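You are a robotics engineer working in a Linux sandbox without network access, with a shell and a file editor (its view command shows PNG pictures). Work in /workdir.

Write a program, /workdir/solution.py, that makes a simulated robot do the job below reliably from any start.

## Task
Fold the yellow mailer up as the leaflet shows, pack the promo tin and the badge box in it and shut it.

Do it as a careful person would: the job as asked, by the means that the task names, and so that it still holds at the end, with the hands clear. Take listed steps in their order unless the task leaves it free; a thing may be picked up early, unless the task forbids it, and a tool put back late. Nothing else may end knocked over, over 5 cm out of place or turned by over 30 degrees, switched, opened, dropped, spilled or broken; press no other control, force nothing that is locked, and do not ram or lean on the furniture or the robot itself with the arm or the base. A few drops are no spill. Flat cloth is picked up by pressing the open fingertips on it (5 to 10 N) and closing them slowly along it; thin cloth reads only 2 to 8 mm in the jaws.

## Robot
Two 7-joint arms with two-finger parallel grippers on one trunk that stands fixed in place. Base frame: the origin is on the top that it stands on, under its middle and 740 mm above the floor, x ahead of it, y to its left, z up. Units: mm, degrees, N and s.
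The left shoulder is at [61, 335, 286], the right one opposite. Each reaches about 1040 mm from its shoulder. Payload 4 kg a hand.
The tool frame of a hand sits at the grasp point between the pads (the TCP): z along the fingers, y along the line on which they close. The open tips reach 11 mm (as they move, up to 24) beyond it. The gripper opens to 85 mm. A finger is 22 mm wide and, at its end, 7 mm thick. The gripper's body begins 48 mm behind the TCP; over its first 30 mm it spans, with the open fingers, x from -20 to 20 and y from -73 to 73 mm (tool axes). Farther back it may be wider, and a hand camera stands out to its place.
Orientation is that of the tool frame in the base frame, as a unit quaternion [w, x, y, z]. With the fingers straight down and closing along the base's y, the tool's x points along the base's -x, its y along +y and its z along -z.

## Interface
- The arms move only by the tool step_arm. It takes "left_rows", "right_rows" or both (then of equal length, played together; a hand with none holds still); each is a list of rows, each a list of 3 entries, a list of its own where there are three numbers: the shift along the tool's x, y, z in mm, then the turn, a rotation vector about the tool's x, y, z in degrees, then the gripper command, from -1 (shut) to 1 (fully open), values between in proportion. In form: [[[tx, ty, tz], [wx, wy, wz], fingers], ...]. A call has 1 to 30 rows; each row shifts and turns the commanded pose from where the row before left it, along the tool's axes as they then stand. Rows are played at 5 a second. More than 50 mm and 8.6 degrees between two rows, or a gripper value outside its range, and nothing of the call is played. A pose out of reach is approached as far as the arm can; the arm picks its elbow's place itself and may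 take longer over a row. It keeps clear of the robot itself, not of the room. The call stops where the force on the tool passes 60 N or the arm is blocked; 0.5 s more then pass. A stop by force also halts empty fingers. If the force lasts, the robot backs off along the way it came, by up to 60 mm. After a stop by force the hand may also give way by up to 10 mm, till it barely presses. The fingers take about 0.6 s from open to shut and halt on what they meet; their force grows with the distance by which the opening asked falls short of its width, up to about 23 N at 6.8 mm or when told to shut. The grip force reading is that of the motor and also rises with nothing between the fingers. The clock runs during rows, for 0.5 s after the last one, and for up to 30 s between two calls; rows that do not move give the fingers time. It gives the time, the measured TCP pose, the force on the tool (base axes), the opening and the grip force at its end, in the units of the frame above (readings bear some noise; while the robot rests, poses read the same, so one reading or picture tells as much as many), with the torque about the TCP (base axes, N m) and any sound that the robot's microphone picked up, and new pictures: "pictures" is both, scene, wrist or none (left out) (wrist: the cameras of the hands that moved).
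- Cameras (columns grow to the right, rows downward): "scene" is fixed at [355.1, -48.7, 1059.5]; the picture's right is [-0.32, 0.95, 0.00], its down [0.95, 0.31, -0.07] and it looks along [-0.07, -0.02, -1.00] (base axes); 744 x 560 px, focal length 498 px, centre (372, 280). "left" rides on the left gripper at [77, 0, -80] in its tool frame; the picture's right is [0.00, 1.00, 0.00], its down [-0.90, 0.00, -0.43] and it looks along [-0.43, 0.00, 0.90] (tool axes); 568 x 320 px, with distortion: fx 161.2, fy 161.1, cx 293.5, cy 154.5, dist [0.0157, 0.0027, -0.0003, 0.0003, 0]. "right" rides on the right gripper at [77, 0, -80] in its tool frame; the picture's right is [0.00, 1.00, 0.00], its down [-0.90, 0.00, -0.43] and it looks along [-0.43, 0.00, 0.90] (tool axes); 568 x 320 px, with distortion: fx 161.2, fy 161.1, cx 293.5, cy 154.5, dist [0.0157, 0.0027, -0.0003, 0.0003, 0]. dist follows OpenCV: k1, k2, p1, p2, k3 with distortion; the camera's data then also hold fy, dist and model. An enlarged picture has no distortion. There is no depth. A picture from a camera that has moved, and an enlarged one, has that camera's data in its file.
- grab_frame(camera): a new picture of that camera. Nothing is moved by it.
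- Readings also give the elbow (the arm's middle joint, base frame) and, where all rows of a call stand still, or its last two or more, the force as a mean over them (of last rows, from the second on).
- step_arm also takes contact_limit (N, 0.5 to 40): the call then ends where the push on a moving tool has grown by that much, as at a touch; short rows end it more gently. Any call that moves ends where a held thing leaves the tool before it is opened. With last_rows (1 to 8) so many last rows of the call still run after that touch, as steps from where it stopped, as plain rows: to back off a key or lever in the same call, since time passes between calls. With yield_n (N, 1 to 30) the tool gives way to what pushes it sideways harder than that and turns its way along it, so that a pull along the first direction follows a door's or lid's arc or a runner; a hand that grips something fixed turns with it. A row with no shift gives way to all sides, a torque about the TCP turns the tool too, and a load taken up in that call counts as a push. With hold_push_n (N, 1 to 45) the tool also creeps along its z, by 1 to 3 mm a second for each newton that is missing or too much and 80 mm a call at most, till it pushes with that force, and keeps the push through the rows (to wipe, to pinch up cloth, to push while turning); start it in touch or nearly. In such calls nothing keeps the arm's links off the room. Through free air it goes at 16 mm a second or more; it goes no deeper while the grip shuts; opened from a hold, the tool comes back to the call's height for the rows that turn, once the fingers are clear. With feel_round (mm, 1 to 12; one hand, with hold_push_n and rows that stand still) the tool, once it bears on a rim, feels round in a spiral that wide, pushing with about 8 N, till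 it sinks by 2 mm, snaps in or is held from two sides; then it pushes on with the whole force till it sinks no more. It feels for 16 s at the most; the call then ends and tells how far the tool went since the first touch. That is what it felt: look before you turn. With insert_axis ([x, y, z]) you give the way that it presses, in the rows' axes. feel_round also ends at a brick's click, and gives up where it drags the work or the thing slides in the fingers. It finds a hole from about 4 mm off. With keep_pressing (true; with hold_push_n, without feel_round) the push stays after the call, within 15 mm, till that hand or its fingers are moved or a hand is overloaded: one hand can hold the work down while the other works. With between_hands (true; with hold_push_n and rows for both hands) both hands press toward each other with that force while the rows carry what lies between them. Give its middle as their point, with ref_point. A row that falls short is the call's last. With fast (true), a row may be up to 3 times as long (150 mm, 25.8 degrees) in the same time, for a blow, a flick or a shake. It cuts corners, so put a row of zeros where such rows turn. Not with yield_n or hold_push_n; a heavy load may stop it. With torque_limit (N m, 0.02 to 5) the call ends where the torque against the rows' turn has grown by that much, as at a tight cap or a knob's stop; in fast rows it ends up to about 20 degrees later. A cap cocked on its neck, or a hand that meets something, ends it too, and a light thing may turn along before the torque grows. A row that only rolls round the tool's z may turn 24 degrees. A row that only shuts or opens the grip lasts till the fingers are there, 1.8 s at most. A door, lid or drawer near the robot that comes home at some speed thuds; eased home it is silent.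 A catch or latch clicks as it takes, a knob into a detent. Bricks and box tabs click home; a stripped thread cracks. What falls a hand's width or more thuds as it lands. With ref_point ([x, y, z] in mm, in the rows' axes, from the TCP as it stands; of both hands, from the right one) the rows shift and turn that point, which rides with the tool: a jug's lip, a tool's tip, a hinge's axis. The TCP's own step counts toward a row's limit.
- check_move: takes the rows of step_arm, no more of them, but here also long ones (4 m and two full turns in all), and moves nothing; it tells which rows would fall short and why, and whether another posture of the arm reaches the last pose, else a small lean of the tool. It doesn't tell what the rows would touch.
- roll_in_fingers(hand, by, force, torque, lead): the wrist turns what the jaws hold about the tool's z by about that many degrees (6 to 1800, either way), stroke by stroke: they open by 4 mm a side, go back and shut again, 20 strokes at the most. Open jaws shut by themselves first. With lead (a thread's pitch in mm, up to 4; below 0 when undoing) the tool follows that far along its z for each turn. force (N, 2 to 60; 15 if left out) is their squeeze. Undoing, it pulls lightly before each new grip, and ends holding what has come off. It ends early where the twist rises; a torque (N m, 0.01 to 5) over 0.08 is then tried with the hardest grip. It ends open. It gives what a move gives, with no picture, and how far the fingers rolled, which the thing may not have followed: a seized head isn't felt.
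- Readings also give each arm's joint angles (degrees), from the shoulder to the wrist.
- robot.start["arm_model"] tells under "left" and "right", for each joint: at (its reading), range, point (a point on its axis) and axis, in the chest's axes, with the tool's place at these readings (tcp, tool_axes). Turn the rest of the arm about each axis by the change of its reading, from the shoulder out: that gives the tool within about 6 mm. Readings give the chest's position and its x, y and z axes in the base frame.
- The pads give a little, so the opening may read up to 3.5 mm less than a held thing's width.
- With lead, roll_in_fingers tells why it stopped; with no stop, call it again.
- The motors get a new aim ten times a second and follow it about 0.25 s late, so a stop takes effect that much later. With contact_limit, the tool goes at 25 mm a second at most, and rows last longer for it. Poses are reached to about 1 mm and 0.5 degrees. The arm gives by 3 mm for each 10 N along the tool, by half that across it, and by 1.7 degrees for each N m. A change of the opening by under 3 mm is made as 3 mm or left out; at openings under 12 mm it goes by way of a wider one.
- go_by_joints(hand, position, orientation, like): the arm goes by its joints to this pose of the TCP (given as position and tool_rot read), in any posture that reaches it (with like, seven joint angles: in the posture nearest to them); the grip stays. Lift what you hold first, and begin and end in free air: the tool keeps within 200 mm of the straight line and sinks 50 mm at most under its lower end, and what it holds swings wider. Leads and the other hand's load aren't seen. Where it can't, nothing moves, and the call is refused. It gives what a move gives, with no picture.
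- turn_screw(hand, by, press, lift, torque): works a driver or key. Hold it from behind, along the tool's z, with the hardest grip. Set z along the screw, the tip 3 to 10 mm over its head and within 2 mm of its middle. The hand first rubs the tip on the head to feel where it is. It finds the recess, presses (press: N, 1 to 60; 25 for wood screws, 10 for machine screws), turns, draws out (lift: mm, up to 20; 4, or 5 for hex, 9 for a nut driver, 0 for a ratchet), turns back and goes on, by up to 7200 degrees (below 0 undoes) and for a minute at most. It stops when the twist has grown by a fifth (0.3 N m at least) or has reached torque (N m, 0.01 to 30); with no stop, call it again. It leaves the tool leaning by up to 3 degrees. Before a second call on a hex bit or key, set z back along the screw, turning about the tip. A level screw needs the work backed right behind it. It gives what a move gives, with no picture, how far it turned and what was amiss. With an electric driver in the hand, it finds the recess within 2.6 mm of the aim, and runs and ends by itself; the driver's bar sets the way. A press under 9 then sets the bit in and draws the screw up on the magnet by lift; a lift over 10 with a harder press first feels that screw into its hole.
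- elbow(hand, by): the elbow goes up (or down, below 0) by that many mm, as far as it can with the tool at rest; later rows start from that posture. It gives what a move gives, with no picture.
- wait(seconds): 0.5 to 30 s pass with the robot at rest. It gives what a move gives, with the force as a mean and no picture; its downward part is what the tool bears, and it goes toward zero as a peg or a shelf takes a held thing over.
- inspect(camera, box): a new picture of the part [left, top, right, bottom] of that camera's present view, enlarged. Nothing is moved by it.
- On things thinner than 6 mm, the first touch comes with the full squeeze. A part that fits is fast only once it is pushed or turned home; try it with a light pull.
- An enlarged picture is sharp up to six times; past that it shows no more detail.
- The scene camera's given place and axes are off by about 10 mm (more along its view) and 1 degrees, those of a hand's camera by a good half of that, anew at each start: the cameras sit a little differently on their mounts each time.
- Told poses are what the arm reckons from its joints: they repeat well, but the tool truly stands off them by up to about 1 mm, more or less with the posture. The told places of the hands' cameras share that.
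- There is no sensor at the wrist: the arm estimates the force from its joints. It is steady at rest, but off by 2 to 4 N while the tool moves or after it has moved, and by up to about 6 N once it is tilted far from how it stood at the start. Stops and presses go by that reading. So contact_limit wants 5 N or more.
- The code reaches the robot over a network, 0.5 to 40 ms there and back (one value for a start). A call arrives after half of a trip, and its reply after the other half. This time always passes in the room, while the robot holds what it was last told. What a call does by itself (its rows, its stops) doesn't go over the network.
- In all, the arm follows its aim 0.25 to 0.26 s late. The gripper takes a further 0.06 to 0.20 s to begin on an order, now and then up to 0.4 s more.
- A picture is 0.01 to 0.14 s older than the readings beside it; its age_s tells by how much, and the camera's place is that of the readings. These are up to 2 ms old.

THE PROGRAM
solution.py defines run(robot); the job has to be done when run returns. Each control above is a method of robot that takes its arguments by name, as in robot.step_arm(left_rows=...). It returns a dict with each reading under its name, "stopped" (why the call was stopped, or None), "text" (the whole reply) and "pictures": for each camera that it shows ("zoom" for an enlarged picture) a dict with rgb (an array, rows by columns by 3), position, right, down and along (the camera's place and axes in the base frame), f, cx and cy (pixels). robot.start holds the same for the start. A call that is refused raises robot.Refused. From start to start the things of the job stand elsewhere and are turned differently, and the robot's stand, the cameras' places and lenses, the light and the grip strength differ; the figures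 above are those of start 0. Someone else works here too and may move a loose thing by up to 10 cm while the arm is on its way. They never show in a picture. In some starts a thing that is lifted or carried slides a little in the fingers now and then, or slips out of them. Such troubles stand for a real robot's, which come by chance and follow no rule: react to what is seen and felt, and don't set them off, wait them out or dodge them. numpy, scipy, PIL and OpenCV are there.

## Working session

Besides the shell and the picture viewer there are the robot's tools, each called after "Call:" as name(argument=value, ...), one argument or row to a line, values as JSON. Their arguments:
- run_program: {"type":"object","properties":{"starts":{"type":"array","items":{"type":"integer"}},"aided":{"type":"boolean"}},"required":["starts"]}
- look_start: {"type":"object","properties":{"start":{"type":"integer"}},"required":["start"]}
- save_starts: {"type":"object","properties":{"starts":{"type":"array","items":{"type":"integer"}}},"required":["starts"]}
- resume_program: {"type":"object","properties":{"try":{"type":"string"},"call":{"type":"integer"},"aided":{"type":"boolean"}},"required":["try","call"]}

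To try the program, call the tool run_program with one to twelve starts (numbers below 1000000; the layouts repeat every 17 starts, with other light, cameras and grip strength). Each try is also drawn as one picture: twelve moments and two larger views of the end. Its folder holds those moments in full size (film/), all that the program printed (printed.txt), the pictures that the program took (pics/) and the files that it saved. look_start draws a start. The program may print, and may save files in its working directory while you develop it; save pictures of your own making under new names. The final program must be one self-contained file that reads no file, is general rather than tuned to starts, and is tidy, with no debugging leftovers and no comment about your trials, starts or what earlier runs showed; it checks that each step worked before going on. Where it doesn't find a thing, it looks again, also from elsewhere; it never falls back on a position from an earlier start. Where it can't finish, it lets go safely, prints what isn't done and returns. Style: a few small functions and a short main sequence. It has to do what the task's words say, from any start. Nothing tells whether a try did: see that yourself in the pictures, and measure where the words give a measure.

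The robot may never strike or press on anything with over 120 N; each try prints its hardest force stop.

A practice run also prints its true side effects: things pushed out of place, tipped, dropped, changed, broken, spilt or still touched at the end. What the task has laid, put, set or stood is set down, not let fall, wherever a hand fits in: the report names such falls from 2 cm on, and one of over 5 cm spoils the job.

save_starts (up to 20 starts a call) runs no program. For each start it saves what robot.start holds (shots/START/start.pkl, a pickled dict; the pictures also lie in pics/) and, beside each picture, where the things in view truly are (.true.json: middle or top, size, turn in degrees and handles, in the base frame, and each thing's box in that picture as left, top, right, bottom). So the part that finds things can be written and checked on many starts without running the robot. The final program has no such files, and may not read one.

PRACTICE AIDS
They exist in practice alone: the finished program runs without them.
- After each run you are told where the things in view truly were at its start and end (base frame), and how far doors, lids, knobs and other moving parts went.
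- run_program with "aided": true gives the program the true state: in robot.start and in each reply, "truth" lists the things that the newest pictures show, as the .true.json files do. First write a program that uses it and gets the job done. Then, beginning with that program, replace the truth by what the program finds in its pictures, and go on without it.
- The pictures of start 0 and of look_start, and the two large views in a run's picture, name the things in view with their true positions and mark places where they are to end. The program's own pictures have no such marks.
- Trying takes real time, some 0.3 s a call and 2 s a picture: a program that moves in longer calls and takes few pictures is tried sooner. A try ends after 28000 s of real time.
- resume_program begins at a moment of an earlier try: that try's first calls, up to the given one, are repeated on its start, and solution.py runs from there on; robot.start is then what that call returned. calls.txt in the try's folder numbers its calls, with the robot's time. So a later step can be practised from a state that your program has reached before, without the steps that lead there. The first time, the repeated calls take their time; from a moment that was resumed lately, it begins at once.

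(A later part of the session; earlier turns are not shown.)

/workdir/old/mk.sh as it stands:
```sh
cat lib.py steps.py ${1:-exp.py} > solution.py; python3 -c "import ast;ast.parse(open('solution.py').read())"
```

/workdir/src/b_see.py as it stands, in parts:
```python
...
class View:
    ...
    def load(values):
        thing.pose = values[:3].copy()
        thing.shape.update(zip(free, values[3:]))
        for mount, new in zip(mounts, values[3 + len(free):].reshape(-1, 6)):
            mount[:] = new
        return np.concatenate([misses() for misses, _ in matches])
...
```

```bash
cd /workdir && cat src/c_steps.py
```

```text
# ---------------------------------------------------------------- folding

def wall_point(end, angle, along, inward=0, y=0):
    """A point on the front (end = 1) or back (-1) wall's plane, and that wall's inward normal."""
    normal = np.array([-end * sind(angle), 0, cosd(angle)])
    return np.array([end * (59 + along * cosd(angle)), y, 1.5 + along * sind(angle)]) + inward * normal, normal


def under_edge(edge, normal, lean, radius, depth, lowest):
    """Fingertip place at which the finger's shank bears from outside on a panel's edge."""
    up = shank(lean)
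    slant = -up @ normal
    tip = edge - normal * (radius / np.sqrt(1 - min(slant, 0) ** 2) + max(0, depth * slant)) - depth * up
    return tip + up * max(0, lowest - tip[2]) / up[2]


def catch_edge(hand, hinge, outward, reach, force, **pose):
    """Press a pad against the edge of a panel that lies flat. Returns the pad's aim as seen from the hinge."""
    place = hinge + reach * outward
    hand.go(*[hand.at(*place[:2], z, rows=rows, **pose) for z, rows in ((120, 1), (15, 1), (3, 3))])
    hand.bear(-Z, 4, most=5.5)
    hand.bear(-outward, force, give=0.45)
    return hand.aimed(pose['finger']) - hinge


def fold_front_wall(hand, attempt):
    """Lift the wall's edge by friction, get a finger under it, and fold it well past upright."""
    hinge, pose = np.array([59, 25, 1.5]), dict(yaw=90, width=30, finger=1)
    arm = catch_edge(hand, hinge, X, 69, 18 + 2 * attempt, lean=(8, 0), **pose)
    hand.go(*[hand.at(*(hinge + turn(-Y, a) @ arm), lean=(8, 0), **pose) for a in range(4, 49, 4)], step=5)
    hand.go(hand.by(dx=30, dz=10), hand.at(132, 25, 4, lean=(30, 0), **pose))

    def at(angle):
        return hand.at(*under_edge(*wall_point(1, angle, 62, y=25), (30, 0), 1.5, 15, 5), lean=(30, 0), **pose)
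    hand.go(*map(at, [*range(5, 121, 5), 120]), step=8)
    hand.go(*map(at, range(115, 49, -10)), step=12)
    hand.go(hand.by(dx=20, dz=20))


def drag(hand, route):
    """Take the front wall and draw the mailer over the table through the poses of the route."""
    mailer = hand.bot.mailer

    def at(angle, width=0, rows=1):
        return hand.at(*wall_point(1, angle, 36, y=-35)[0], 90, (90 - angle, 0), width, rows=rows)
    hand.go(hand.at(120, -35, 130, 90, (28, 0), 40), hand.at(100, -35, 80, 90, (28, 0), 40), at(62, 40))
    hand.go(at(62, rows=5))
    if hand.read('width') < 1:
        raise Trouble('the fingers missed the front wall')
    hand.go(at(70), at(80), at(90), step=5)
    way = []
    for mailer.pose in route:
        way.append(at(90))
    hand.go(*way, step=12)
    hand.go(*[hand.at(59 + 2.2 * k, -35, 37.5, 90, width=2.4 * k + 2) for k in range(1, 11)])
    hand.go(hand.by(width=40, rows=2), hand.by(dz=130, width=40))


def fold_back_wall(hand, attempt):
    """Lift the tuck flap where it overhangs the table; the stiff lid takes the back wall along."""
    hand.go(hand.at(-100, 220, 200), hand.at(-254, 120, 60, 0, (0, 60)), hand.at(-254, 110, -16, 0, (0, 65)))

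    def at(angle):
        lean = (-35 * max(angle, 0) / 116, 65 - 25 * max(angle, 0) / 116)
        return hand.at(*under_edge(*wall_point(-1, angle, 195, y=77), lean, 11, 28, -99), 0, lean)
    hand.go(at(-2 - attempt), step=10)
    hand.go(*map(at, [*range(4, 113, 4), 112]), step=15)
    hand.go(*map(at, range(105, 34, -10)), step=20)
    hand.go(hand.by(dy=100))


def fold_ear(hand, attempt, end):
    """Sweep the ear round from behind till it nearly lies on its wall; it springs back to a right angle."""
    def at(x, y, z, lean):
        return hand.at(end * x, y, z, 0, (10 * (end < 0), lean))
    sweep = [(122, 128, 5, 20), (100, 128, 14, 20), (75, 128, 21, 18), (55, 122, 26, 14), (48, 108, 28, 10),
             (45, 90, 33, 8), (47, 72, 35, 5), (53, 57, 31, 5), (59 + attempt, 51, 26, 5)]
    hand.go(at(122, 175, 80, 20), at(122, 170, 8, 20), at(*sweep[0]))
    hand.go(*[at(*point) for point in sweep[1:]], step=8)
    hand.go(at(*sweep[-3]), at(45, 100, 50, 8), at(45, 125, 100, 10), step=15)


def raise_side(hand, attempt):
    """Curl the inner wall up by friction, get a finger under it close to its crease, and fold the outer wall up."""
    def at(y, z, lean, width=44):
        return hand.at(0, y, z, 0, (0, lean), width, -1)

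    def arc(angle):
        return at(93 + 90 * cosd(angle), 1.5 + 90 * sind(angle), np.interp(angle, [45, 114], [45, 20]))
    hinge = np.array([0, 160, 1.5])
    arm = catch_edge(hand, hinge, Y, 71, 8 + 2 * attempt, lean=(0, 8), width=30, finger=-1)
    hand.go(*[at(*(hinge + turn(X, a) @ arm)[1:], max(8, a / 2 - 7), 30) for a in range(4, 61, 4)], step=5)
    hand.go(hand.by(dy=35, dz=15), at(250, 40, 35), at(238, 8, 37))
    hand.go(at(200, 7.5, 42), at(189, 11, 45), *map(arc, range(10, 115, 4)), step=8)
    hand.go(*map(arc, range(102, 51, -10)), step=20)
    hand.go(hand.by(dy=50, dz=55))


def brace_walls(helper, hand):
    """Stand the front and back walls up and leave `hand` holding both, a fingertip on each of its ears."""
    def grip(x, z, width, rows=1):
        return helper.at(x, 50, z, 90, (0, 12), width, rows=rows)
    helper.go(grip(80, 170, 64), grip(80, 33, 64))
    helper.go(*[grip(59 + 21 * k, 33, 8 + 56 * k) for k in np.linspace(1, 0, 9)], grip(59, 31, 0, 4), step=6)
    if helper.read('width') < 1:
        raise Trouble('the fingers missed the front wall')
    start = hand.bot.mailer.shape['back wall']

    def at(angle, sink, y=93):
        return hand.at(*(wall_point(-1, angle, 52.6, 44, y)[0] - sink * Z), 90, (5, 10), 18, -1)
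    hand.spot = None
    hand.go(hand.up_to(130))
    hand.go(at(start, -55), at(start, -20), at(start, -6))
    height = hand.aim[2]
    hand.press(12)
    sink = height - hand.aim[2] - 6
    hand.go(*[at(a, np.interp(a, [start, 60, 90], [sink, 4, 1.5]), np.interp(a, [start, 90], [93, 90]))
              for a in np.linspace(start + 3, 88, 17)], step=4)
    hand.go(hand.at(-2.5, 90, 48, 90, (5, 10), 18, rows=4), step=3)
    hand.press(12)
    helper.go(helper.by(width=24, rows=4), helper.by(dz=140, width=24))
    park(helper)
    height = hand.measured()[2]  # give a little: walls that lean in would be in the way of the side wall's top
    for dz, limit in ((1.5, 3.5), (-1, 2)):
        for _ in range(12):
            if (hand.measured()[2] - height - limit) * dz < 0:
                hand.go(hand.by(dz=dz, rows=2))


def crease_top(hand):
    """Stand the outer wall up and break the crease along its top."""
    def at(y, z, lean):
        return hand.at(8, y, z, 0, (3, lean))
    hand.go(at(215, 170, 28), at(200, 58, 28), at(165, 58, 28))
    hand.go(at(137, 77, 20), at(112, 85, 12), at(89, 82, 5), at(82, 79, 0), at(79, 74, 0), at(77, 69, 0), step=6)
    hand.go(at(76, 63, 0), at(76, 59, 0), at(76, 75, 0), step=6)
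    hand.go(at(90, 90, 5), at(130, 95, 15), at(180, 90, 20), step=12)


def roll_side(hand):
    """Roll the inner wall in with one finger, pinch it to the outer wall, and draw its tabs down into the slots."""
    def at(y, z, width, lean, rows=2):
        return hand.at(8, y, z, 0, (3, lean), width, 1, rows)
    hand.go(at(178, 82, 70, 20, 4), step=12)
    hand.go(*[at(*point) for point in (
        (150, 88, 70, 20), (120, 98, 70, 16), (90, 100, 72, 14), (62, 93, 74, 14), (48, 81, 76, 15), (43, 69, 76, 15),
        (41, 60, 62, 14), (41, 48, 57, 8), (45, 36, 52, 3), (51, 25, 46, 0), (59, 18, 38, 0), (66, 16, 30, 0),
        (74, 16, 21, 0), (80, 16, 15, 0), (85, 16, 10, 0))], step=6)
    hand.go(hand.at(8, 89.7, 16, 0, (3, 0), rows=6))
    hand.go(hand.by(dz=-19), step=2)
    hand.go(hand.at(8, 89.7, 14, 0, (3, 0), 18, rows=4), *[hand.at(8, 99, z, 0, (3, 0), 50, -1, 4) for z in (25, 95)])


# ---------------------------------------------------------------- packing

def choose_grasp(hand, item):
    """Heading and lean along the item for a grasp. Only a lean toward the camera (above 0) suits the tray."""
    for lean in (*range(12, 25, 3), *range(-12, -49, -4)):
        for heading in (item.pose[2], item.pose[2] + 180):
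            stances = [hand.at(0, 0, z, 0, (lean, 0), on=(*item.pose[:2], heading))[0] for z in (120, 6)]
            if all(262 < np.linalg.norm(stance[:3] + WRIST * shank(stance[4:]) - hand.shoulder) < 700 for stance in stances):
                return heading, lean
    raise Trouble(f'the {item.name} is out of reach')


def holding(hand, pose, height, lean, width=0, roll=0, rows=1):
    """The waypoint for a grasp of an item at that pose and height, rolled about its length."""
    axes, origin = frame(pose)
    axes = axes @ turn(X, roll)
    tip = origin + height * Z + (1 + 11 * sind(abs(lean))) * axes[:, 2]
    return hand.stance(tip, axes @ tool_axes([0, 0, 0, 0, lean, 0])), width, rows


def pick(hand, item):
    """Come down on the item, looking at it on the way, and lift it. Returns the hand's lean."""
    def at(height, width=80, rows=1):
        return holding(hand, (*item.pose[:2], heading + off_heading(item.pose[2], heading, 180)), height, lean, width, rows=rows)
    for _ in range(5):
        heading, lean = choose_grasp(hand, item)
        hand.go(hand.up_to(110), at(170), at(100))
        if look_at(hand, item) < 15:
            hand.go(at(35))
            if look_at(hand, item) < 5:
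                break
    else:
        raise Trouble(f'the {item.name} does not stay put')
    hand.go(at(25), at(0, rows=3), at(0, item.size[1] + 12, 3), at(0, 0, 4))
    if abs(hand.read('width') - item.size[1]) > 5:
        raise Trouble(f'the fingers missed the {item.name}')
    hand.load = item, lean
    hand.go(at(30, 0), step=10)
    return lean


def beside_tray(hand, y=255, x=45):
    return hand.at(x, y, 0)[0][[0, 1, 3]]


def carry(hand, lean):
    """Bring what the hand holds, low over the table, to the side of the tray."""
    start = hand.aim[[0, 1, 3]]
    way = [start + (beside_tray(hand) - start) * [min(1, 3 * k), min(1, 3 * k), k] for k in np.linspace(0, 1, 19)[1:]]
    hand.go(*[holding(hand, pose, 30, lean) for pose in way], step=15)


def set_aside(hand):
    """Put what the hand carries on the table beside the tray."""
    (item, lean), hand.load = hand.load, None
    if hand.read('width') > item.size[1] - 8:
        item.pose = beside_tray(hand)
        over = max(30, hand.aim[2], 95 * (np.linalg.norm(hand.aim[:2] - hand.bot.mailer.pose[:2]) < 150))
        hand.go(hand.up_to(over), holding(hand, item.pose, over, lean), holding(hand, item.pose, 16, lean), step=12)
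        hand.bear(-Z, 4, give=0.8, most=18)
    hand.go(hand.by(width=80, rows=4), hand.by(dz=110, width=80))


def put_in(hand, ahead):
    """Set the item down by the side wall, inner edge first: upright, the open hand would not fit there.

    The item's middle is `ahead` of the grasp.
    """
    item, lean = hand.load
    half = item.size[1] / 2

    def at(y, height, width=0, roll=18, rows=1, x=-3):
        return holding(hand, beside_tray(hand, y, x - ahead), height, lean, width, roll * hand.side, rows)
    y, low, wide = 69 - half, 3.5 + half * sind(18), 2 * half + 12
    hand.go(at(175, 45, x=25), at(150, 84, x=20), at(y - 23, 84, x=15), at(y - 23, 82), step=12)
    hand.go(at(y, low), step=6)
    hand.go(at(y, low, wide, rows=5))
    hand.load = None
    hand.go(at(y - 23, 82, wide, rows=6), at(30, 130, wide, 0, x=30))


# ---------------------------------------------------------------- shutting

def fold_tuck(hand, attempt):
    """Grip the tuck flap from the side and roll it forward over its crease."""
    def at(angle, y=50, width=0, rows=1):
        return hand.at(-59 + 42 * sind(angle), y, 179.5 + 42 * cosd(angle), angle - 90, (0, 90), width, rows=rows)
    start = max(0, hand.bot.mailer.shape['tuck flap'])
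    hand.go(hand.at(0, 240, 220, -90, width=30), at(start, 170, 30), at(start, 50, 30), at(start, rows=5))
    hand.go(*map(at, [*np.arange(start + 5, 116, 5), *range(110, 59, -5)]))
    hand.go(at(60, width=24, rows=4), at(60, 160, 24))


def fold_wing(hand, attempt):
    """Sweep the wing round from behind, then pinch it onto the lid; it springs back to a right angle."""
    def at(x, y, width=0, rows=1):
        return hand.at(x, y, 122, -90, (0, 80), width, -1, rows)
    hand.go(at(-20, 200), at(-78, 185), at(-78, 120))
    hand.go(*[at(*point) for point in ((-62, 118), (-45, 115), (-30, 107), (-21, 95), (-18, 78), (-22, 63), (-31, 52))], step=8)
    hand.go(at(-20, 75), at(-20, 120))
    pinch = [at(*point, 2) for point in ((-24, 115, 50), (-24, 85, 48), (-27, 68, 40), (-34, 55, 32), (-44, 47, 20),
                                         (-50, 44, 12), (-56, 44, 5))]
    hand.go(*pinch, pinch[-1], step=8)
    hand.go(*pinch[-3::-1], at(-24, 170, 50), step=15)


def lower_lid(hand, attempt):
    """Straddle the lid's ridge: one finger brings the lid down, the other guides the tuck flap behind the front wall."""
    def on_panel(hinge, angle, along, off=1.5):
        return hinge + [along * sind(angle) - off * cosd(angle), along * cosd(angle) + off * sind(angle)]

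    def at(point, width=85, lean=0, rows=1):
        return hand.at(point[0], 0, point[1], 90, (lean, 0), width, -1, rows)

    def straddle(lid, along, tuck, down):
        back = on_panel(hinge, lid, along)
        span = on_panel(on_panel(hinge, lid, 115, 0), lid + tuck, down) - back
        return at(back, np.hypot(*span), np.degrees(np.arctan2(-span[1], span[0])), 2)
    hinge = np.array([-59, 64.5])
    hand.go(hand.at(40, 220, 260, 90, width=85), at((-74, 260)), at((-74, 165)))
    hand.go(*[at(on_panel(hinge, a, 100 - a / 6), 85, -max(0, a - 15) * 0.75) for a in range(0, 49, 4)], step=10)
    hand.go(*[straddle(*pose) for pose in (
        (48, 92, 35, 45), (48, 88, 50, 45), (48, 80, 65, 45), (48, 72, 80, 45), (48, 64, 95, 45), (49, 58, 105, 45),
        (50, 58, 113, 45), (55, 58, 113, 45), (60, 58, 113, 44), (64, 58, 112, 42), (68, 58, 110, 35), (73, 58, 106, 26))], step=5)
    hand.go(*[at(on_panel(hinge, a, along), 75, 0, 2) for a, along in ((76, 65), (82, 80), (87, 85), (90, 85))], step=5)
    hand.press(6)
    hand.go(hand.by(dz=10), step=2)
    hand.go(hand.up_to(150))
```

```bash
cd /workdir && cat src/z_dev.py; cat mk.sh last.sh; ls runs/053_start23 | head -80; wc -l runs/053_start23/log.txt
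```

```text
# ---- dev
import sys,pickle,json
LOG=open('log.txt','w'); T={}; SEEN=set(); SHOTS=[]
def log(*a): print(*a,file=LOG,flush=True)
def note(r):
    if 'truth' not in r: return
    SEEN.clear()
    for t in r.get('truth',[]):
        n=t['name'].replace('yellow mailer ','')
        if n in T and n in('yellow mailer','promo tin','badge box') and np.linalg.norm(np.subtract(t['centre'],T[n]['centre']))>12 and abs(t['centre'][2]-T[n]['centre'][2])<3 and t['centre'][2]<15: log('   JUMP',n,T[n]['centre'],T[n]['yaw'],'->',t['centre'],t['yaw'])
        T[n]=t; SEEN.add(n)
fv=lambda v:'['+' '.join(f'{x:.1f}' for x in v)+']'
SHOWN={}
def angles(bot,everything=False):
    ab=lambda n:''.join(w[0] for w in n.split()) if ' ' in n else n
    o=[]
    for n in sorted(SEEN):
        if 'now' in T[n] and (abs(T[n]['now']-SHOWN.get(n,0))>2.5 or everything and abs(T[n]['now'])>2): SHOWN[n]=T[n]['now']; o.append(f"{ab(n)}={T[n]['now']:.0f}")
    if 'yellow mailer' in SEEN:
        m=T['yellow mailer']; A,c=frame(bot.mailer.pose); d=A.T@(np.array(m['centre'])-c); da=(m['yaw']-90-bot.mailer.pose[2]+90)%180-90
        if np.hypot(*d[:2])>1.5 or abs(da)>1 or m['tilt']: o.append(f"M[{d[0]:.0f},{d[1]:.0f},{d[2]:.0f}|{da:.0f}|{m['tilt']}]")
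    return ' '.join(o)
def caller():
    f=sys._getframe(2); names=[]
    while f.f_code.co_name in('play','go','bear','press','wrapped','catch_edge','<lambda>'): names.append(f.f_code.co_name); f=f.f_back
    return f"{f.f_code.co_name}+{f.f_lineno-f.f_code.co_firstlineno}",names
def line(tag,h,extra=''):
    J=h.read('joint angles'); bot=h.bot; A,c=h.axes(); o=bot.other(h); fo=o.axes()[0].T@o.read('wrist_force')
    log(f"#{CALLS[0]}",tag,f"{h.name[0].upper()}{fv(A.T@(h.measured()[:3]-c))} F{fv(A.T@h.read('wrist_force'))}"+(f" w{h.read('width')}" if h.read('width')>.5 else ''),f"({fo[2]:.0f})" if np.linalg.norm(fo)>5 else '',extra,angles(bot),f"J7={J[6]:.0f} e{fv(h.read('elbow'))}" if abs(J[6])>168 or abs(J[0])>150 or h.read('elbow')[2]<130 else '')
CALLS=[0]
class Spy:
    def __init__(s,r): s.r=r; s.start=r.start; s.Refused=r.Refused; note(r.start)
    def __getattr__(s,n):
        def f(**k):
            r=getattr(s.r,n)(**k); CALLS[0]+=1; note(r)
            extra=[l for l in r['text'].split('\n') if l.strip() and not l.startswith(('stops so far','t:','left_','right_','chest','truth','stopped in')) and 'joints allow' not in l and 'picture' not in l]
            if n in('step_arm','go_by_joints','elbow') and (extra or r['stopped']): log('   !',(r['stopped'] or '')[:120],' | '.join(extra)[:300])
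            return r
        return f
def wrap(name):
    orig=getattr(Hand,name)
    def wrapped(h,*a,**k):
        tag,via=caller()
        try: r=orig(h,*a,**k)
        except Trouble as e:
            if 'bear' not in via: line(tag,h,'TROUBLE')
            raise
        if 'bear' not in via: line(tag,h,'' if name=='go' else f'bear {r}')
        return r
    setattr(Hand,name,wrapped)
wrap('go'); wrap('bear')
def true_pose(name): return np.array([*T[name]['centre'][:2],T[name]['yaw']-90.])
def tname(k): return k if isinstance(k,str) else ('right ' if k[1]>0 else 'left ')+k[0].replace('wing','lid wing')
def ab(n): return ''.join(w[0] for w in n.split()) if ' ' in n else n
_view=Hand.view
def view(hand):
    v=_view(hand); bot=hand.bot; p=v.picture; f=sys._getframe(1)
    while f.f_code.co_name.startswith('<'): f=f.f_back
    SHOTS.append(dict(tag=f.f_code.co_name,hand=hand.name,pic={**p,'rgb':cv2.imencode('.png',p['rgb'])[1].tobytes()},truth=dict(T),seen=set(SEEN),call=CALLS[0],width=hand.read('width'),mount=hand.mount.copy(),
        state=[(t.pose.copy(),dict(t.shape),set(t.loose)) for t in (bot.mailer,*bot.items)]))
    pickle.dump(SHOTS[-1],open(f'shot{len(SHOTS)-1:03d}.pkl','wb'))
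    return v
Hand.view=view
_fit=fit
def fit(thing,views,*a):
    q=_fit(thing,views,*a); n='yellow mailer' if thing.name=='mailer' else thing.name; o=''
    if n in SEEN:
        d=thing.pose-true_pose(n); d[2]=off_heading(d[2],0,360 if thing.name=='mailer' else 180); o='err'+fv(d)
    else: o='at'+fv(thing.pose)
    for k in sorted(thing.loose,key=str):
        t=T.get(tname(k),{}).get('now'); o+=f" {ab(tname(k))}{thing.shape[k]:.0f}"+(f"/{t:.0f}" if t is not None and tname(k) in SEEN and abs(t-thing.shape[k])>5 else '')
    if q>.2 or len(views)<3: log(f'== #{CALLS[0]} shot{len(SHOTS)-1} {thing.name} q{q:.2f}',o)
    return q
_let_go=let_go
def let_go(bot):
    log('LET GO',repr(sys.exc_info()[1])); _let_go(bot)
_insist=insist
def insist(bot,act,check):
    log('CHECKPOINT',CALLS[0],sys._getframe(1).f_code.co_name)
    pickle.dump(dict(things=[(t.pose,t.shape,t.loose) for t in (bot.mailer,*bot.items)],hands=[(h.side,h.mount,h.spot,h.aim,h.width) for h in bot.hands],edge=bot.table_edge),open(f'state{CALLS[0]}.pkl','wb'))
    def checked():
        r=check()
        if not r: log('CHECK FAILED')
        return r
    _insist(bot,act,checked)
def resumed(robot,path):
    import base64
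    bot=Bot(Spy(robot)); S=pickle.loads(base64.b64decode(path)); bot.table_edge=S['edge']
    for t,st in zip((bot.mailer,*bot.items),S['things']): t.pose,t.shape,t.loose=st
    for h,st in zip(bot.hands,S['hands']): h.side,h.mount,h.spot,h.aim,h.width=st; h.told=h.aim
    return bot
def zoom(bot,P,half=62,cam='scene'):
    p=bot.robot.grab_frame(camera=cam)['pictures'][cam]; A,c=frame(bot.mailer.pose); d=c+A@P-p['position']; z=d@p['along']
    u,v=p['cx']+p['f']*(d@p['right'])/z,p['cy']+p['f']*(d@p['down'])/z; h,w=p['rgb'].shape[:2]
    u=min(max(u,half),w-half); hh=half*h/w; v=min(max(v,hh),h-hh)
    bot.robot.inspect(camera=cam,box=[int(u-half),int(v-hh),int(u+half),int(v+hh)])
def exact(*names): return ' '.join(f"{T[n]['now']:.1f}" if n in SEEN else "-" for n in names)
_run=run
def run(robot): _run(Spy(robot))
# sh mk.sh [final | exp file]
S="src/a_arms.py src/b_see.py src/b_look.py src/b_plan.py src/c_steps.py src/d_job.py"
if [ "$1" = final ]; then cat $S > solution.py; else cat $S src/z_dev.py $1 > solution.py; fi; python3 -c "import ast;ast.parse(open('solution.py').read())"
cat $(ls -d runs/* | tail -1)/log.txt | cut -c1-${1:-220}
calls.txt
film
film.png
log.txt
pics
printed.txt
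shot000.pkl
shot001.pkl
shot002.pkl
shot003.pkl
shot004.pkl
shot005.pkl
shot006.pkl
shot007.pkl
shot008.pkl
shot009.pkl
shot010.pkl
shot011.pkl
shot012.pkl
shot013.pkl
shot014.pkl
shot015.pkl
shot016.pkl
shot017.pkl
shot018.pkl
shot019.pkl
shot020.pkl
shot021.pkl
shot022.pkl
shot023.pkl
shot024.pkl
shot025.pkl
shot026.pkl
solution.py
state110.pkl
state132.pkl
state158.pkl
state16.pkl
state40.pkl
state56.pkl
state67.pkl
state72.pkl
state77.pkl
state90.pkl
172 runs/053_start23/log.txt
```

```bash
cd /workdir && cut -c1-220 runs/053_start23/log.txt | tail -120
```

```text
#66 park+3 R[-19.4 220.3 200.5] F[-1.5 -0.6 1.3] (28)  M[-2,-3,2|1|0] 
== #67 shot13 mailer q0.92 err[-0.1 -1.7 0.8] bw47 fw55
CHECKPOINT 67 fold
#68 fold_ear+6 R[-121.4 129.4 4.1] F[-0.3 0.2 1.7] (28)  bw=42 M[-0,-2,2|0|0] 
#69 fold_ear+7 R[-59.7 51.8 25.7] F[0.5 -1.3 2.4] (28)  bw=38 rbe=163 M[-0,-2,2|0|0] 
#70 fold_ear+8 R[-44.9 125.5 99.9] F[1.1 -0.4 -0.7] (28)  rbe=82 M[-0,-2,2|0|0] 
#71 park+3 R[-18.7 220.0 200.5] F[-0.2 -1.1 0.5] (28)  M[-0,-2,2|0|0] 
== #72 shot14 mailer q0.91 err[0.2 -2.5 0.0] rbe86 bw38 fw55
CHECKPOINT 72 fold
#73 fold_ear+6 R[122.6 127.4 5.2] F[2.5 -1.9 1.8] (28)  M[0,-2,2|-0|0] 
#74 fold_ear+7 R[58.3 50.8 25.3] F[-0.8 -1.0 0.2] (28)  fw=48 rfe=170 M[0,-2,2|-0|0] 
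#75 fold_ear+8 R[45.7 124.9 99.6] F[-0.2 -2.3 0.0] (28)  rfe=86 M[0,-2,2|-0|0] 
#76 park+3 R[-19.3 220.8 200.1] F[-1.4 -1.8 -1.8] (28)  M[0,-2,2|-0|0] 
== #77 shot15 mailer q0.93 err[0.0 -1.6 -0.0] rbe86 rfe86 bw38 fw47
CHECKPOINT 77 fold
#78 release+3 L[32.2 69.5 148.5] F[1.1 -2.1 -1.3]   M[-0,-2,2|0|0] 
#79 park+3 L[-20.8 220.2 199.0] F[-0.2 -1.1 0.0]   M[-0,-2,2|0|0] 
#80 hold+7 R[0.8 62.8 6.9] F[-0.3 -1.0 1.4]   M[-0,-2,2|0|0] 
#84 hold+8 R[-0.4 62.5 3.0] F[1.2 1.3 27.9]  bear True M[-0,-2,2|0|0] 
== #85 shot16 mailer q0.91 err[0.1 -0.4 -0.1] rbe80 rfe85 bw39 fw47
#86 fold_ear+6 L[-124.0 128.1 4.9] F[0.9 -1.0 1.3] (28)   
#87 fold_ear+7 L[-60.3 50.5 25.3] F[1.5 0.1 1.5] (30)  lbe=162 M[-2,1,2|-2|0] 
#88 fold_ear+8 L[-46.6 125.1 99.3] F[1.5 -0.8 -0.8] (31)  lbe=82 M[-2,1,2|-2|0] 
#89 park+3 L[-20.2 219.9 199.5] F[0.5 0.0 -0.5] (30)  M[-2,1,2|-2|0] 
== #90 shot17 mailer q0.93 err[-0.3 -0.9 0.6] lbe86 rbe81 rfe86 bw39 fw47
CHECKPOINT 90 fold
#91 fold_ear+6 L[125.2 132.7 4.4] F[3.6 10.2 5.4] (31)  lfe=-3 J7=130 e[344.0 336.0 597.0]
   !  left hand out of reach, approached as far as the arm can: row 21 (row 21: joint 1 at its end (1 is at the shoulder); short by 6.0 mm and 0.0 degrees)
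   !  left hand out of reach, approached as far as the arm can: row 1
   !  left hand out of reach, approached as far as the arm can: row 1 (row 1: joint 1 at its end (1 is at the shoulder); short by 5.0 mm and 0.0 degrees)
   !  left hand out of reach, approached as far as the arm can: row 1
   !  left hand out of reach, approached as far as the arm can: row 1 (row 1: joint 1 at its end (1 is at the shoulder); short by 6.0 mm and 0.0 degrees)
   !  left hand out of reach, approached as far as the arm can: row 1
   !  left hand out of reach, approached as far as the arm can: row 1 (row 1: joint 1 at its end (1 is at the shoulder); short by 5.0 mm and 1.0 degrees)
   !  left hand out of reach, approached as far as the arm can: row 1
   !  left hand out of reach, approached as far as the arm can: row 1 (row 1: joint 1 at its end (1 is at the shoulder); short by 4.0 mm and 0.0 degrees)
   !  left hand out of reach, approached as far as the arm can: row 1
   !  left hand out of reach, approached as far as the arm can: row 1 (row 1: joint 1 at its end (1 is at the shoulder); short by 4.0 mm and 0.0 degrees)
   !  left hand out of reach, approached as far as the arm can: row 1
#103 fold_ear+7 L[48.9 57.7 31.4] F[0.7 -0.1 1.0] (30) TROUBLE lfe=155 J7=46 e[429.0 345.8 487.9]
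LET GO Trouble('the left hand does not get on')
#104 let_go+11 L[48.8 57.8 31.6] F[0.7 0.8 0.5] w11.9 (30)  lfe=158 J7=47 e[426.2 347.0 492.9]
#105 let_go+12 L[49.7 67.7 121.3] F[0.7 -1.5 -1.1] w11.9 (30)  lfe=93 J7=60 e[382.8 401.0 546.1]
#106 park+3 L[-20.0 220.3 199.7] F[0.7 -2.2 -0.8] (30)   
#107 release+3 R[-0.5 62.2 149.3] F[2.4 -0.0 0.7]    
#108 park+3 R[-19.0 220.9 200.1] F[0.2 0.3 0.9]    
#109 park+3 R[-19.0 220.0 199.9] F[0.3 -0.3 1.0]    
== #110 shot18 mailer q1.00 err[-0.5 -1.2 0.5] lbe86 rbe81 lfe87/93 rfe86 bw39 fw45
CHECKPOINT 110 fold
#111 hold+7 R[0.8 62.6 7.0] F[1.7 -1.9 2.0]    
#114 hold+8 R[0.3 62.2 2.9] F[3.4 1.8 28.2]  bear True  
== #115 shot19 mailer q0.93 err[-0.4 -1.0 0.5] lbe86 rbe81 lfe88 rfe86 bw40 fw45
#116 raise_side+8 L[1.0 215.7 3.7] F[0.5 1.2 1.9] w30.0 (28)   
#120 raise_side+8 L[0.8 215.7 3.0] F[2.9 0.9 7.7] w30.0 (28) bear True  
#124 raise_side+8 L[0.3 209.3 2.6] F[2.0 8.4 6.2] w31.4 (28) bear True M[-0,-2,2|-0|0] 
#125 raise_side+9 L[0.7 180.0 59.8] F[1.5 4.6 4.5] w30.4 (28)  liw=45 lwt=15 
#126 raise_side+10 L[1.5 217.8 19.5] F[2.7 -1.7 1.2] w43.9 (28)  liw=18 lwt=3 
#128 raise_side+11 L[0.7 34.9 89.5] F[2.1 2.4 0.7] w43.9 (28)  lbe=110 lfe=114 liw=26 low=106 lwt=10 M[-0,-2,2|-0|0] J7=63 e[418.0 472.0 456.1]
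#129 raise_side+12 L[0.5 129.9 85.6] F[2.9 -2.8 2.6] w43.9 (28)  lbe=82 lfe=93 liw=19 low=50 lwt=5 M[-0,-2,2|-0|0] 
#130 raise_side+13 L[0.0 179.9 140.4] F[4.0 -2.6 -0.2] w43.9 (28)  M[-0,-2,2|-0|0] 
#131 park+3 L[-19.9 219.3 199.3] F[0.5 -1.1 -1.0] (27)  M[-0,-2,2|-0|0] 
== #132 shot20 mailer q0.89 err[-0.1 -1.3 0.7] lbe87/82 rbe81 lfe90 rfe87 liw21 low53 bw40 fw46
CHECKPOINT 132 fold
#133 release+3 R[0.4 62.3 149.7] F[1.5 -1.9 1.1]    
#134 park+3 R[-18.1 220.5 199.7] F[-0.4 -1.0 0.8]    
#135 hold+7 L[0.9 44.0 8.0] F[0.0 -0.1 1.8]    J7=61 e[413.1 345.0 516.1]
#138 hold+8 L[1.2 44.6 2.7] F[-0.2 1.7 28.1]  bear True  J7=58 e[425.1 348.9 494.0]
== #139 shot21 mailer q0.94 err[-0.4 -2.3 0.8] lbe82 rbe81 lfe94 rfe88 liw21 low52 bw39 fw47
#140 raise_side+8 R[1.7 216.5 4.4] F[0.7 -1.6 0.5] w30.0 (28)  M[-0,-2,2|-1|0] 
#143 raise_side+8 R[1.5 216.7 2.6] F[0.6 -1.9 4.5] w30.0 (28) bear True M[-0,-2,2|-1|0] 
#150 raise_side+8 R[1.8 205.4 2.2] F[-0.5 6.4 4.4] w31.4 (28) bear True  
#151 raise_side+9 R[1.8 178.0 57.4] F[0.5 6.0 6.9] w30.7 (28)  riw=48 rwt=11 M[-0,-2,2|-1|0] 
#152 raise_side+10 R[2.8 219.4 18.3] F[1.4 -0.8 0.2] w43.9 (28)  riw=19 rwt=1 M[-0,-2,2|-1|0] 
#154 raise_side+11 R[0.3 35.6 88.3] F[1.3 0.6 1.4] w43.9 (28)  rbe=109 rfe=112 riw=28 row=105 rwt=7 M[-0,-2,2|-1|0] 
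#155 raise_side+12 R[0.7 131.1 85.0] F[0.4 -2.1 0.5] w43.9 (28)  rbe=82 rfe=86 riw=20 row=49 rwt=2 M[-0,-2,2|-1|0] 
#156 raise_side+13 R[1.5 181.7 139.8] F[1.8 -0.7 1.6] w43.9 (28)  M[-0,-2,2|-1|0] 
#157 park+3 R[-18.3 220.2 199.3] F[0.2 -0.7 0.9] (28)  M[-0,-2,2|-1|0] 
== #158 shot22 mailer q0.85 err[-1.1 -2.5 0.5] lbe81 rbe82 lfe94 rfe89 liw21 riw24 low52 row52 bw39 fw48
CHECKPOINT 158 lock_side
#160 brace_walls+4 R[81.4 49.0 25.8] F[-0.0 -1.1 1.8] w64.4 (28)  M[-1,-1,2|-1|0] 
#161 brace_walls+5 R[63.4 51.2 31.7] F[6.7 0.0 6.2] w8.2 (27)  fw=80 M[-3,-1,2|0|0] 
#162 brace_walls+13 L[0.5 47.6 129.4] F[-0.7 0.2 0.1]   fw=90 M[1,-1,2|-1|0] J7=74 e[370.0 404.0 560.9]
#164 brace_walls+14 L[-61.9 91.4 72.2] F[0.9 -1.0 0.9] w18.2 (5)  M[1,-1,2|-1|0] J7=-141 e[238.0 329.0 666.8]
#169 brace_walls+16 L[-62.9 92.5 66.8] F[0.6 1.3 14.7] w20.1  bear True M[1,-1,2|-1|0] J7=-146 e[244.0 328.9 664.2]
   ! stopped in row 4 (left hand): the held thing left the tool; the commanded pose is now the measured one 
   !  left hand out of reach, approached as far as the arm can: row 14 (row 14: joint 1, 7 at its end (1 is at the shoulder); short by 5.0 mm and 0.0 degrees)
   !  left hand out of reach, approached as far as the arm can: row 1
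   !  left hand out of reach, approached as far as the arm can: row 1 (row 1: joint 1, 7 at its end (1 is at the shoulder); short by 4.0 mm and 0.0 degrees)
   !  left hand out of reach, approached as far as the arm can: row 1
   !  left hand out of reach, approached as far as the arm can: row 1 (row 1: joint 1, 7 at its end (1 is at the shoulder); short by 4.0 mm and 1.0 degrees)
   !  left hand out of reach, approached as far as the arm can: row 1
   !  left hand out of reach, approached as far as the arm can: row 1 (row 1: joint 1, 7 at its end (1 is at the shoulder); short by 4.0 mm and 1.0 degrees)
   !  left hand out of reach, approached as far as the arm can: row 1
   !  left hand out of reach, approached as far as the arm can: row 1 (row 1: joint 1, 7 at its end (1 is at the shoulder); short by 4.0 mm and 1.0 degrees)
   !  left hand out of reach, approached as far as the arm can: row 1
#180 brace_walls+18 L[-9.3 91.8 56.2] F[2.5 -1.3 6.0] w17.5  TROUBLE M[-1,-2,2|-1|0] J7=-176 e[246.1 329.8 663.0]
LET GO Trouble('the left hand does not get on')
#181 let_go+11 L[-9.0 91.3 57.9] F[1.3 -0.4 5.5] w30.0   M[-1,-1,2|-1|0] J7=-176 e[243.9 330.2 663.9]
#182 let_go+12 L[-2.9 107.4 143.2] F[0.8 -1.3 -1.1] w30.0   bw=45 
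#184 park+3 L[-20.9 219.6 198.7] F[0.2 0.0 -0.8]    
   JUMP yellow mailer [291.0, 40.0, 2.0] -90.0 -> [304.0, 42.0, 3.0] -88.0
#185 let_go+11 R[58.8 49.9 30.4] F[0.5 -1.3 2.0] w15.5   fw=69 M[-13,-3,3|1|2] 
#186 let_go+12 R[59.2 68.9 118.8] F[0.4 -1.3 0.0] w14.9   bw=42 fw=53 M[13,12,41|-4|42] 
#188 park+3 R[-19.2 219.9 199.9] F[-0.0 -1.9 1.1]   M[13,12,41|-4|42] 
== #189 shot23 mailer q0.38 err[8.9 -0.6 0.9] lbe80 rbe81 lfe95 rfe86 liw21 riw90/20 low52 row69/47 rwt91/2 bw-2 fw94/53
== #189 shot23 mailer q0.38 err[8.9 -0.6 0.9] lbe80 rbe81 lfe95 rfe86 liw21 riw90/20 low52 row69/47 rwt91/2 bw-2 fw94/53
== #189 shot23 mailer q0.24 err[40.6 23.5 -21.6] lbe92/81 rbe81 lfe94 rfe90 liw20 riw90/20 low49 row57/47 rwt91/2 bw-2 fw92/53
LET GO None
#190 park+3 L[-20.3 220.5 198.7] F[0.2 -0.1 -0.2]   M[13,12,41|-4|42] 
#191 park+3 R[-19.3 219.8 199.9] F[0.6 -1.9 1.0]   M[13,12,41|-4|42] 
#192 look_round+3 R[-19.5 220.1 309.9] F[0.1 -1.4 0.9]   M[13,12,41|-4|42] 
#193 overview+4 R[31.8 108.2 310.3] F[1.1 -1.5 0.3]   M[13,12,41|-4|42] 
#195 overview+4 R[7.7 78.6 310.1] F[1.2 -3.1 1.3]   M[13,12,41|-4|42] 
#197 overview+4 R[45.1 328.4 309.8] F[-0.7 -0.5 2.0]   M[13,12,41|-4|42] 
== #198 shot26 mailer q0.38 err[8.6 -4.7 0.2] lbe80 rbe86 lfe93 rfe88 liw17 riw88/20 low41/48 row40 rwt86/2 bw-8 fw94/53
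== #198 shot26 mailer q0.25 err[9.5 21.0 -7.3] lbe83 rbe69 lfe94 rfe89 liw12/19 riw90/20 low38/48 row78 rwt91/2 bw-7 fw96/53
#200 park+3 R[-19.0 219.7 202.3] F[-0.5 -1.3 1.3]   M[9,-4,41|-0|42] 
LET GO Trouble('the mailer is nowhere to be seen')
#201 park+3 L[-20.4 220.6 198.6] F[0.1 0.6 -0.2]   M[9,-4,41|-0|42] 
#202 park+3 R[-19.1 219.9 202.4] F[-0.4 -1.2 1.3]   M[9,-4,41|-0|42] 
```

```bash
cd /workdir && cut -c1-200 runs/053_start23/log.txt | head -52; cat kin.py; python3 -c "
import pickle
s=pickle.load(open('shots/0/start.pkl','rb'))
for k in ('left','right'):
    for j in s['arm_model'][k]['joints'] if 'joints' in s['arm_model'][k] else s['arm_model'][k]: print(j)
"
```

```text
#3 overview+4 L[260.9 -11.4 237.7] F[0.0 -0.8 0.1]   M[228,-3,2|-30|0] 
#5 overview+4 L[286.0 -40.9 238.5] F[-0.6 1.2 -0.5]   M[228,-3,2|-30|0] 
#7 overview+4 L[249.8 209.2 238.0] F[0.1 -1.6 0.2]   M[228,-3,2|-30|0] 
#9 park+3 L[349.7 300.6 249.1] F[-0.4 -2.0 -0.1]   M[228,-3,2|-30|0] 
#10 overview+4 R[260.2 69.3 238.6] F[0.0 -1.6 1.1]   M[228,-3,2|-30|0] 
#12 overview+4 R[285.3 39.4 238.7] F[-0.6 -1.0 -0.2]   M[228,-3,2|-30|0] 
#14 overview+4 R[249.0 289.6 239.8] F[-1.0 -1.6 -0.7]   M[228,-3,2|-30|0] 
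#16 park+3 R[349.3 300.6 250.1] F[0.3 -2.7 0.7]   M[228,-3,2|-30|0] 
== #16 shot5 mailer q0.43 err[-1.8 -5.5 0.0]
== #16 shot5 mailer q0.90 err[0.4 -0.0 0.5]
== #16 shot5 promo tin q0.86 err[-1.9 0.8 -0.6]
== #16 shot5 badge box q0.90 err[1.8 -0.1 -0.8]
CHECKPOINT 16 fold
#18 hold+7 R[-30.0 15.3 7.6] F[-0.8 -1.5 1.3]    
#21 hold+8 R[-29.6 13.9 2.7] F[0.8 3.1 40.9]  bear True  
== #22 shot6 mailer q0.81 err[0.5 -0.5 0.4]
#23 fold_front_wall+3 L[114.9 26.7 3.2] F[1.4 0.4 2.9] w30.0 (41)   
#26 fold_front_wall+3 L[115.9 26.7 1.9] F[-0.1 0.4 7.2] w30.0 (41) bear True  
#33 fold_front_wall+3 L[102.1 29.0 2.7] F[16.8 0.7 -0.9] w32.3 (40) bear True M[-3,1,2|1|0] 
#34 fold_front_wall+4 L[88.8 29.0 39.3] F[16.3 1.8 4.0] w32.3 (40)  fw=37 M[-3,1,2|1|0] 
#35 fold_front_wall+5 L[119.7 26.8 10.7] F[1.7 1.3 0.8] w30.0 (40)  fw=13 M[-3,1,2|1|0] 
#36 fold_front_wall+9 L[23.4 26.4 55.6] F[8.2 2.0 -0.3] w30.4 (40)  fw=112 M[-3,1,2|1|0] 
#37 fold_front_wall+10 L[76.1 26.2 43.9] F[0.6 3.1 0.8] w30.0 (40)  fw=56 M[-3,1,2|1|0] 
#38 fold_front_wall+11 L[96.8 27.0 63.8] F[0.5 1.7 -1.1] w30.0 (40)  M[-3,1,2|1|0] 
#39 park+3 L[-45.0 323.2 250.2] F[1.8 -0.9 0.1] (40)  M[-3,1,2|1|0] 
== #40 shot7 mailer q0.81 err[0.6 -0.9 0.2] fw55
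CHECKPOINT 40 fold_front_and_back
#41 release+3 R[-29.9 14.7 150.1] F[-0.2 -1.0 0.0]    
#42 park+3 R[250.1 203.3 250.3] F[-1.2 -1.0 0.3]    
#43 turn_blank+2 R[246.8 238.9 250.6] F[-0.1 -1.0 1.1]    
== #44 shot8 mailer q0.95 err[-0.3 -1.0 0.1] fw55
#45 drag+6 L[76.7 -34.1 30.5] F[1.5 2.5 1.9] w39.9    
#46 drag+7 L[77.5 -34.2 31.6] F[1.4 3.6 1.2] w2.6   fw=62 M[3,0,2|-0|0] 
#47 drag+10 L[60.1 -34.2 36.1] F[1.5 0.4 0.6] w2.6   fw=90 
   JUMP yellow mailer [228.0, -3.0, 2.0] 61.0 -> [281.0, -20.0, 2.0] -60.0
   JUMP yellow mailer [281.0, -20.0, 2.0] -60.0 -> [280.0, 40.0, 2.0] -90.0
#49 drag+14 L[57.3 -35.0 36.2] F[0.4 2.4 0.5] w2.6   M[-2,0,2|0|0] 
#50 drag+15 L[79.1 -34.3 36.0] F[-1.5 0.5 0.3] w25.7   fw=56 M[-10,0,2|0|0] 
#51 drag+16 L[79.9 -34.4 166.0] F[-0.3 -0.4 -2.3] w40.3   M[-10,0,2|0|0] 
#52 park+3 L[-20.9 219.4 199.7] F[0.7 -1.1 0.6]   M[-10,0,2|0|0] 
#53 park+3 R[-19.9 219.5 200.2] F[0.5 -1.2 1.7]   M[-10,0,2|0|0] 
== #54 shot9 mailer q0.96 err[-1.2 -1.7 -0.0] fw54
== #56 shot11 mailer q0.93 err[-0.3 -1.3 0.3] fw55
CHECKPOINT 56 fold
#57 hold+7 L[31.2 70.2 6.4] F[0.9 -2.1 0.4]    
#59 hold+8 L[31.2 69.6 4.9] F[1.6 -0.8 28.2]  bear True  
== #60 shot12 mailer q0.91 err[0.1 -1.6 0.4] fw54
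#61 fold_back_wall+2 R[-254.3 111.4 -16.6] F[-0.5 -1.6 0.7] (28)  M[0,-2,2|-0|0] J7=170 e[356.0 -614.9 195.9]
#62 fold_back_wall+7 R[-254.1 53.4 -29.9] F[0.8 -1.7 0.0] (28)  M[0,-2,2|-0|0] 
#63 fold_back_wall+8 R[-0.4 59.2 176.9] F[-0.3 -1.0 -0.7] (28)  bw=107 lid=8 M[-2,-3,2|1|0] 
#64 fold_back_wall+9 R[-222.5 54.8 88.6] F[1.9 -1.2 1.1] (28)  bw=46 lid=1 M[-2,-3,2|1|0] 
#65 fold_back_wall+10 R[-220.2 154.9 89.4] F[2.3 -2.5 1.9] (28)  M[-2,-3,2|1|0] 
import pickle,numpy as np
from scipy.spatial.transform import Rotation as Rot
S=pickle.load(open('/workdir/shots/0/start.pkl','rb')); AM=S['arm_model']; CH=np.array(S['chest position'])
LIM=np.array(AM['left']['range'])
def rodr(a,t):
    K=np.array([[0,-a[2],a[1]],[a[2],0,-a[0]],[-a[1],a[0],0]]); return np.eye(3)+np.sin(t)*K+(1-np.cos(t))*K@K
def fk(h,q):
    m=AM[h]; R=np.eye(3); t=np.zeros(3); P=[];A=[]
    for i in range(7):
        a=np.array(m['axis'][i]); a/=np.linalg.norm(a); p=np.array(m['point'][i])
        P.append(R@p+t+CH); A.append(R@a)
        Q=rodr(a,np.radians(q[i]-m['at'][i])); t=R@(p-Q@p)+t; R=R@Q
    return R@m['tcp']+t+CH,R@np.array(m['tool_axes']).T,np.array(P),np.array(A)
def ik(h,p,R,q0,iters=60):
    q=np.array(q0,float)
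    for it in range(iters):
        p1,R1,P,A=fk(h,q)
        e=np.r_[(p-p1)/300,Rot.from_matrix(R@R1.T).as_rotvec()]
        if np.linalg.norm(e)<1e-3 and it>2: break
        J=np.vstack([np.cross(A,p1-P).T/300,A.T]); free=np.ones(7)
        for _ in range(3):
            Jf=J*free; dq=np.degrees(Jf.T@np.linalg.solve(Jf@Jf.T+1e-4*np.eye(6),e))
            bad=((q+dq<LIM[:,0]+1)|(q+dq>LIM[:,1]-1))&(free>0)
            if not bad.any(): break
            free[bad]=0
        q=np.clip(q+dq*min(1,12/np.abs(dq).max().clip(1e-9)),LIM[:,0]+1,LIM[:,1]-1)
    p1,R1,P,A=fk(h,q)
    return q,np.linalg.norm(p-p1)+np.degrees(np.linalg.norm(Rot.from_matrix(R@R1.T).as_rotvec())),P
QH=[-9,12,-24,100.7,5.3,68.7,-16.6]
if __name__=='__main__':
    from lib import *
    for h,sg in (('left',1),('right',-1)):
        print(h,[v.round(1) for v in fk(h,QH)[:2]][0])
    for tip in ([430,-110,-10],[300,-100,10]):
      for az in (0,-30,-60,-90,-120,180,90,45):
        o=[]
        for l in (30,45,60,75,90):
            q,e,P=ik('right',*topose([*tip,az if az!=180 else 0,l*cosd(az),l*sind(az)]),QH,200); o.append(f"{l}:{'ok' if e<1 else '--'} j6={q[5]:.0f} ez={P[3][2]:.0f}")
        print(tip,az,o)
at
range
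point
axis
slides
tcp
tool_axes
at
range
point
axis
slides
tcp
tool_axes
```

```bash
cd /workdir && grep -n -E "LET GO|CHECK FAILED|  ! |TROUBLE|JUMP" runs/053_start25/log.txt | cut -c1-220; grep "==" runs/053_start25/log.txt | cut -c1-170
```

```text
36:   JUMP yellow mailer [288.0, -105.0, 3.0] 115.0 -> [324.0, -21.0, 3.0] -133.0
38:   JUMP yellow mailer [324.0, -11.0, 3.0] -90.0 -> [336.0, -12.0, 2.0] -90.0
143:   !  heard: click, click
163:   !  heard: click, click
175:   JUMP promo tin [41.0, 164.0, 10.0] 179.0 -> [86.0, 126.0, 10.0] 162.0
180:   JUMP promo tin [87.0, 125.0, 10.0] 162.0 -> [101.0, 111.0, 10.0] 161.0
== #16 shot5 mailer q0.46 err[-2.5 0.2 -0.0]
== #16 shot5 mailer q0.98 err[0.7 0.4 0.5]
== #16 shot5 promo tin q0.96 err[-0.8 -2.5 0.6]
== #16 shot5 promo tin q0.96 err[-0.8 -2.5 0.6]
== #16 shot5 badge box q0.94 err[1.0 0.3 0.6]
== #23 shot6 mailer q0.83 err[-0.8 -0.0 0.5]
== #42 shot7 mailer q0.82 err[-0.4 -0.1 -0.1] fw58
== #46 shot8 mailer q1.00 err[-1.0 -0.6 -0.1] fw58
== #56 shot9 mailer q0.95 err[-0.2 -0.2 0.9] fw56
== #58 shot11 mailer q0.97 err[0.3 -0.7 0.8] fw56
== #63 shot12 mailer q0.89 err[0.2 -0.5 0.8] fw56
== #70 shot13 mailer q0.88 err[-0.3 -1.1 0.3] bw47 fw57
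== #75 shot14 mailer q0.90 err[-1.1 -1.3 0.5] rbe85 bw40 fw57
== #80 shot15 mailer q0.91 err[-0.9 -1.3 0.4] rbe85 rfe86 bw40 fw46
== #88 shot16 mailer q0.91 err[-0.5 -1.2 0.5] rbe81 rfe87 bw41 fw45
== #93 shot17 mailer q0.90 err[-0.6 -1.1 0.5] lbe86 rbe81 rfe88 bw39 fw45
== #98 shot18 mailer q0.91 err[-0.4 -1.1 0.5] lbe86 rbe81 lfe86 rfe88 bw39 fw48
== #117 shot19 mailer q0.84 err[-1.0 -1.3 0.8] lbe87 rbe81 lfe87 rfe88 liw25/14 low53 bw39 fw49
== #125 shot20 mailer q0.90 err[-1.0 -0.2 0.6] lbe82 rbe81 lfe87 rfe90 liw25/14 low52 bw38 fw49
== #142 shot21 mailer q0.81 err[-3.6 -1.0 -0.0] lbe81 rbe81 lfe87 rfe91 liw25/14 riw8/22 low54 row56/50 bw39 fw52
== #177 shot22 mailer q0.87 err[0.0 -1.5 0.4] lbe82/88 rbe82 lfe88 rfe91 liw25/14 riw15/22 low49 row52 bw90 fw93 lid-2
== #197 shot23 mailer q0.93 err[1.5 -1.3 0.2] lbe83 rbe87 lfe91 rfe87 liw21/14 riw90 low44 row87 rwt90 bw91 fw92 lid-3
== #202 shot24 mailer q0.82 err[0.5 -1.2 0.7] lbe84 lfe91 liw16 low51 lid-1
== #220 shot25 mailer q0.86 err[0.4 -1.2 0.5] lbe86 lfe87 liw90 low90 lwt90 bw87 fw90 lid4
== #222 shot26 promo tin q1.00 err[1.5 -0.6 0.3]
== #224 shot27 promo tin q0.19 err[-28.5 33.7 2.0]
== #224 shot27 promo tin q0.19 err[-28.5 33.7 2.0]
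== #224 shot27 promo tin q0.91 err[-2.2 3.3 1.7]
== #226 shot28 promo tin q0.25 err[-30.4 8.8 0.2]
== #226 shot28 promo tin q0.25 err[-30.4 8.8 0.2]
== #226 shot28 promo tin q0.97 err[1.2 -1.5 0.4]
== #228 shot29 promo tin q0.99 err[1.5 -1.3 0.6]
== #230 shot30 promo tin q0.87 err[1.7 -1.0 1.1]
== #234 shot31 mailer q0.90 err[0.5 -1.3 -0.7] lid-2
== #235 shot32 promo tin q0.78 err[1.1 -5.8 -4.4] height27 pitch-11
== #241 shot33 mailer q0.89 err[-0.1 -1.2 0.2] lid-1
== #243 shot35 promo tin q0.39 err[0.4 -1.5 0.7]
== #246 shot36 badge box q1.00 err[-0.6 1.6 0.6]
== #248 shot37 badge box q1.00 err[-1.0 1.6 0.5]
== #253 shot38 mailer q0.90 err[0.1 -1.1 0.1] lid-2
== #254 shot39 badge box q1.00 err[2.5 2.0 3.9] height28 pitch-10
== #260 shot40 mailer q0.87 err[-0.4 -1.0 -0.2] lid-2
== #262 shot42 badge box q0.81 err[1.0 -1.0 0.4]
== #268 shot43 mailer q0.56 err[-0.0 -1.6 -0.6] lid-2
== #268 shot43 mailer q0.56 err[-0.0 -1.6 -0.6] lid-2
== #268 shot43 mailer q0.15 err[82.3 68.0 -29.2] lid0
== #275 shot44 mailer q0.56 err[0.4 -0.8 -0.4] lid1 tf49
== #275 shot44 mailer q0.56 err[0.4 -0.8 -0.4] lid1 tf49
== #275 shot44 mailer q0.12 err[9.8 2.8 -23.2] lid-2 tf49
== #282 shot45 mailer q0.56 err[-0.2 -0.1 -0.5] rlw85 lid-3 tf48
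== #282 shot45 mailer q0.56 err[-0.2 -0.1 -0.5] rlw85 lid-3 tf48
== #282 shot45 mailer q0.57 err[-0.3 -0.2 -0.5] rlw85 lid-3 tf47
== #289 shot46 mailer q0.64 err[-0.7 -1.3 0.1] rlw91 lid-1 tf47
== #289 shot46 mailer q0.64 err[-0.7 -1.3 0.1] rlw91 lid-1 tf47
== #289 shot46 mailer q0.22 err[92.5 -12.9 0.3] rlw86 lid-7 tf47
== #296 shot47 mailer q0.58 err[-0.4 -1.2 -0.4] llw92 rlw93 lid-1 tf47
== #296 shot47 mailer q0.58 err[-0.4 -1.2 -0.4] llw92 rlw93 lid-1 tf47
== #296 shot47 mailer q0.19 err[35.3 9.1 29.9] llw93 rlw91 lid5 tf47
== #304 shot48 mailer q0.79 err[1.7 -1.8 -0.6] llw95 rlw92 lid-0 tf47/53
== #321 shot49 mailer q0.88 err[-0.3 -1.0 0.1] llw95 rlw92 lid92 tf87
```

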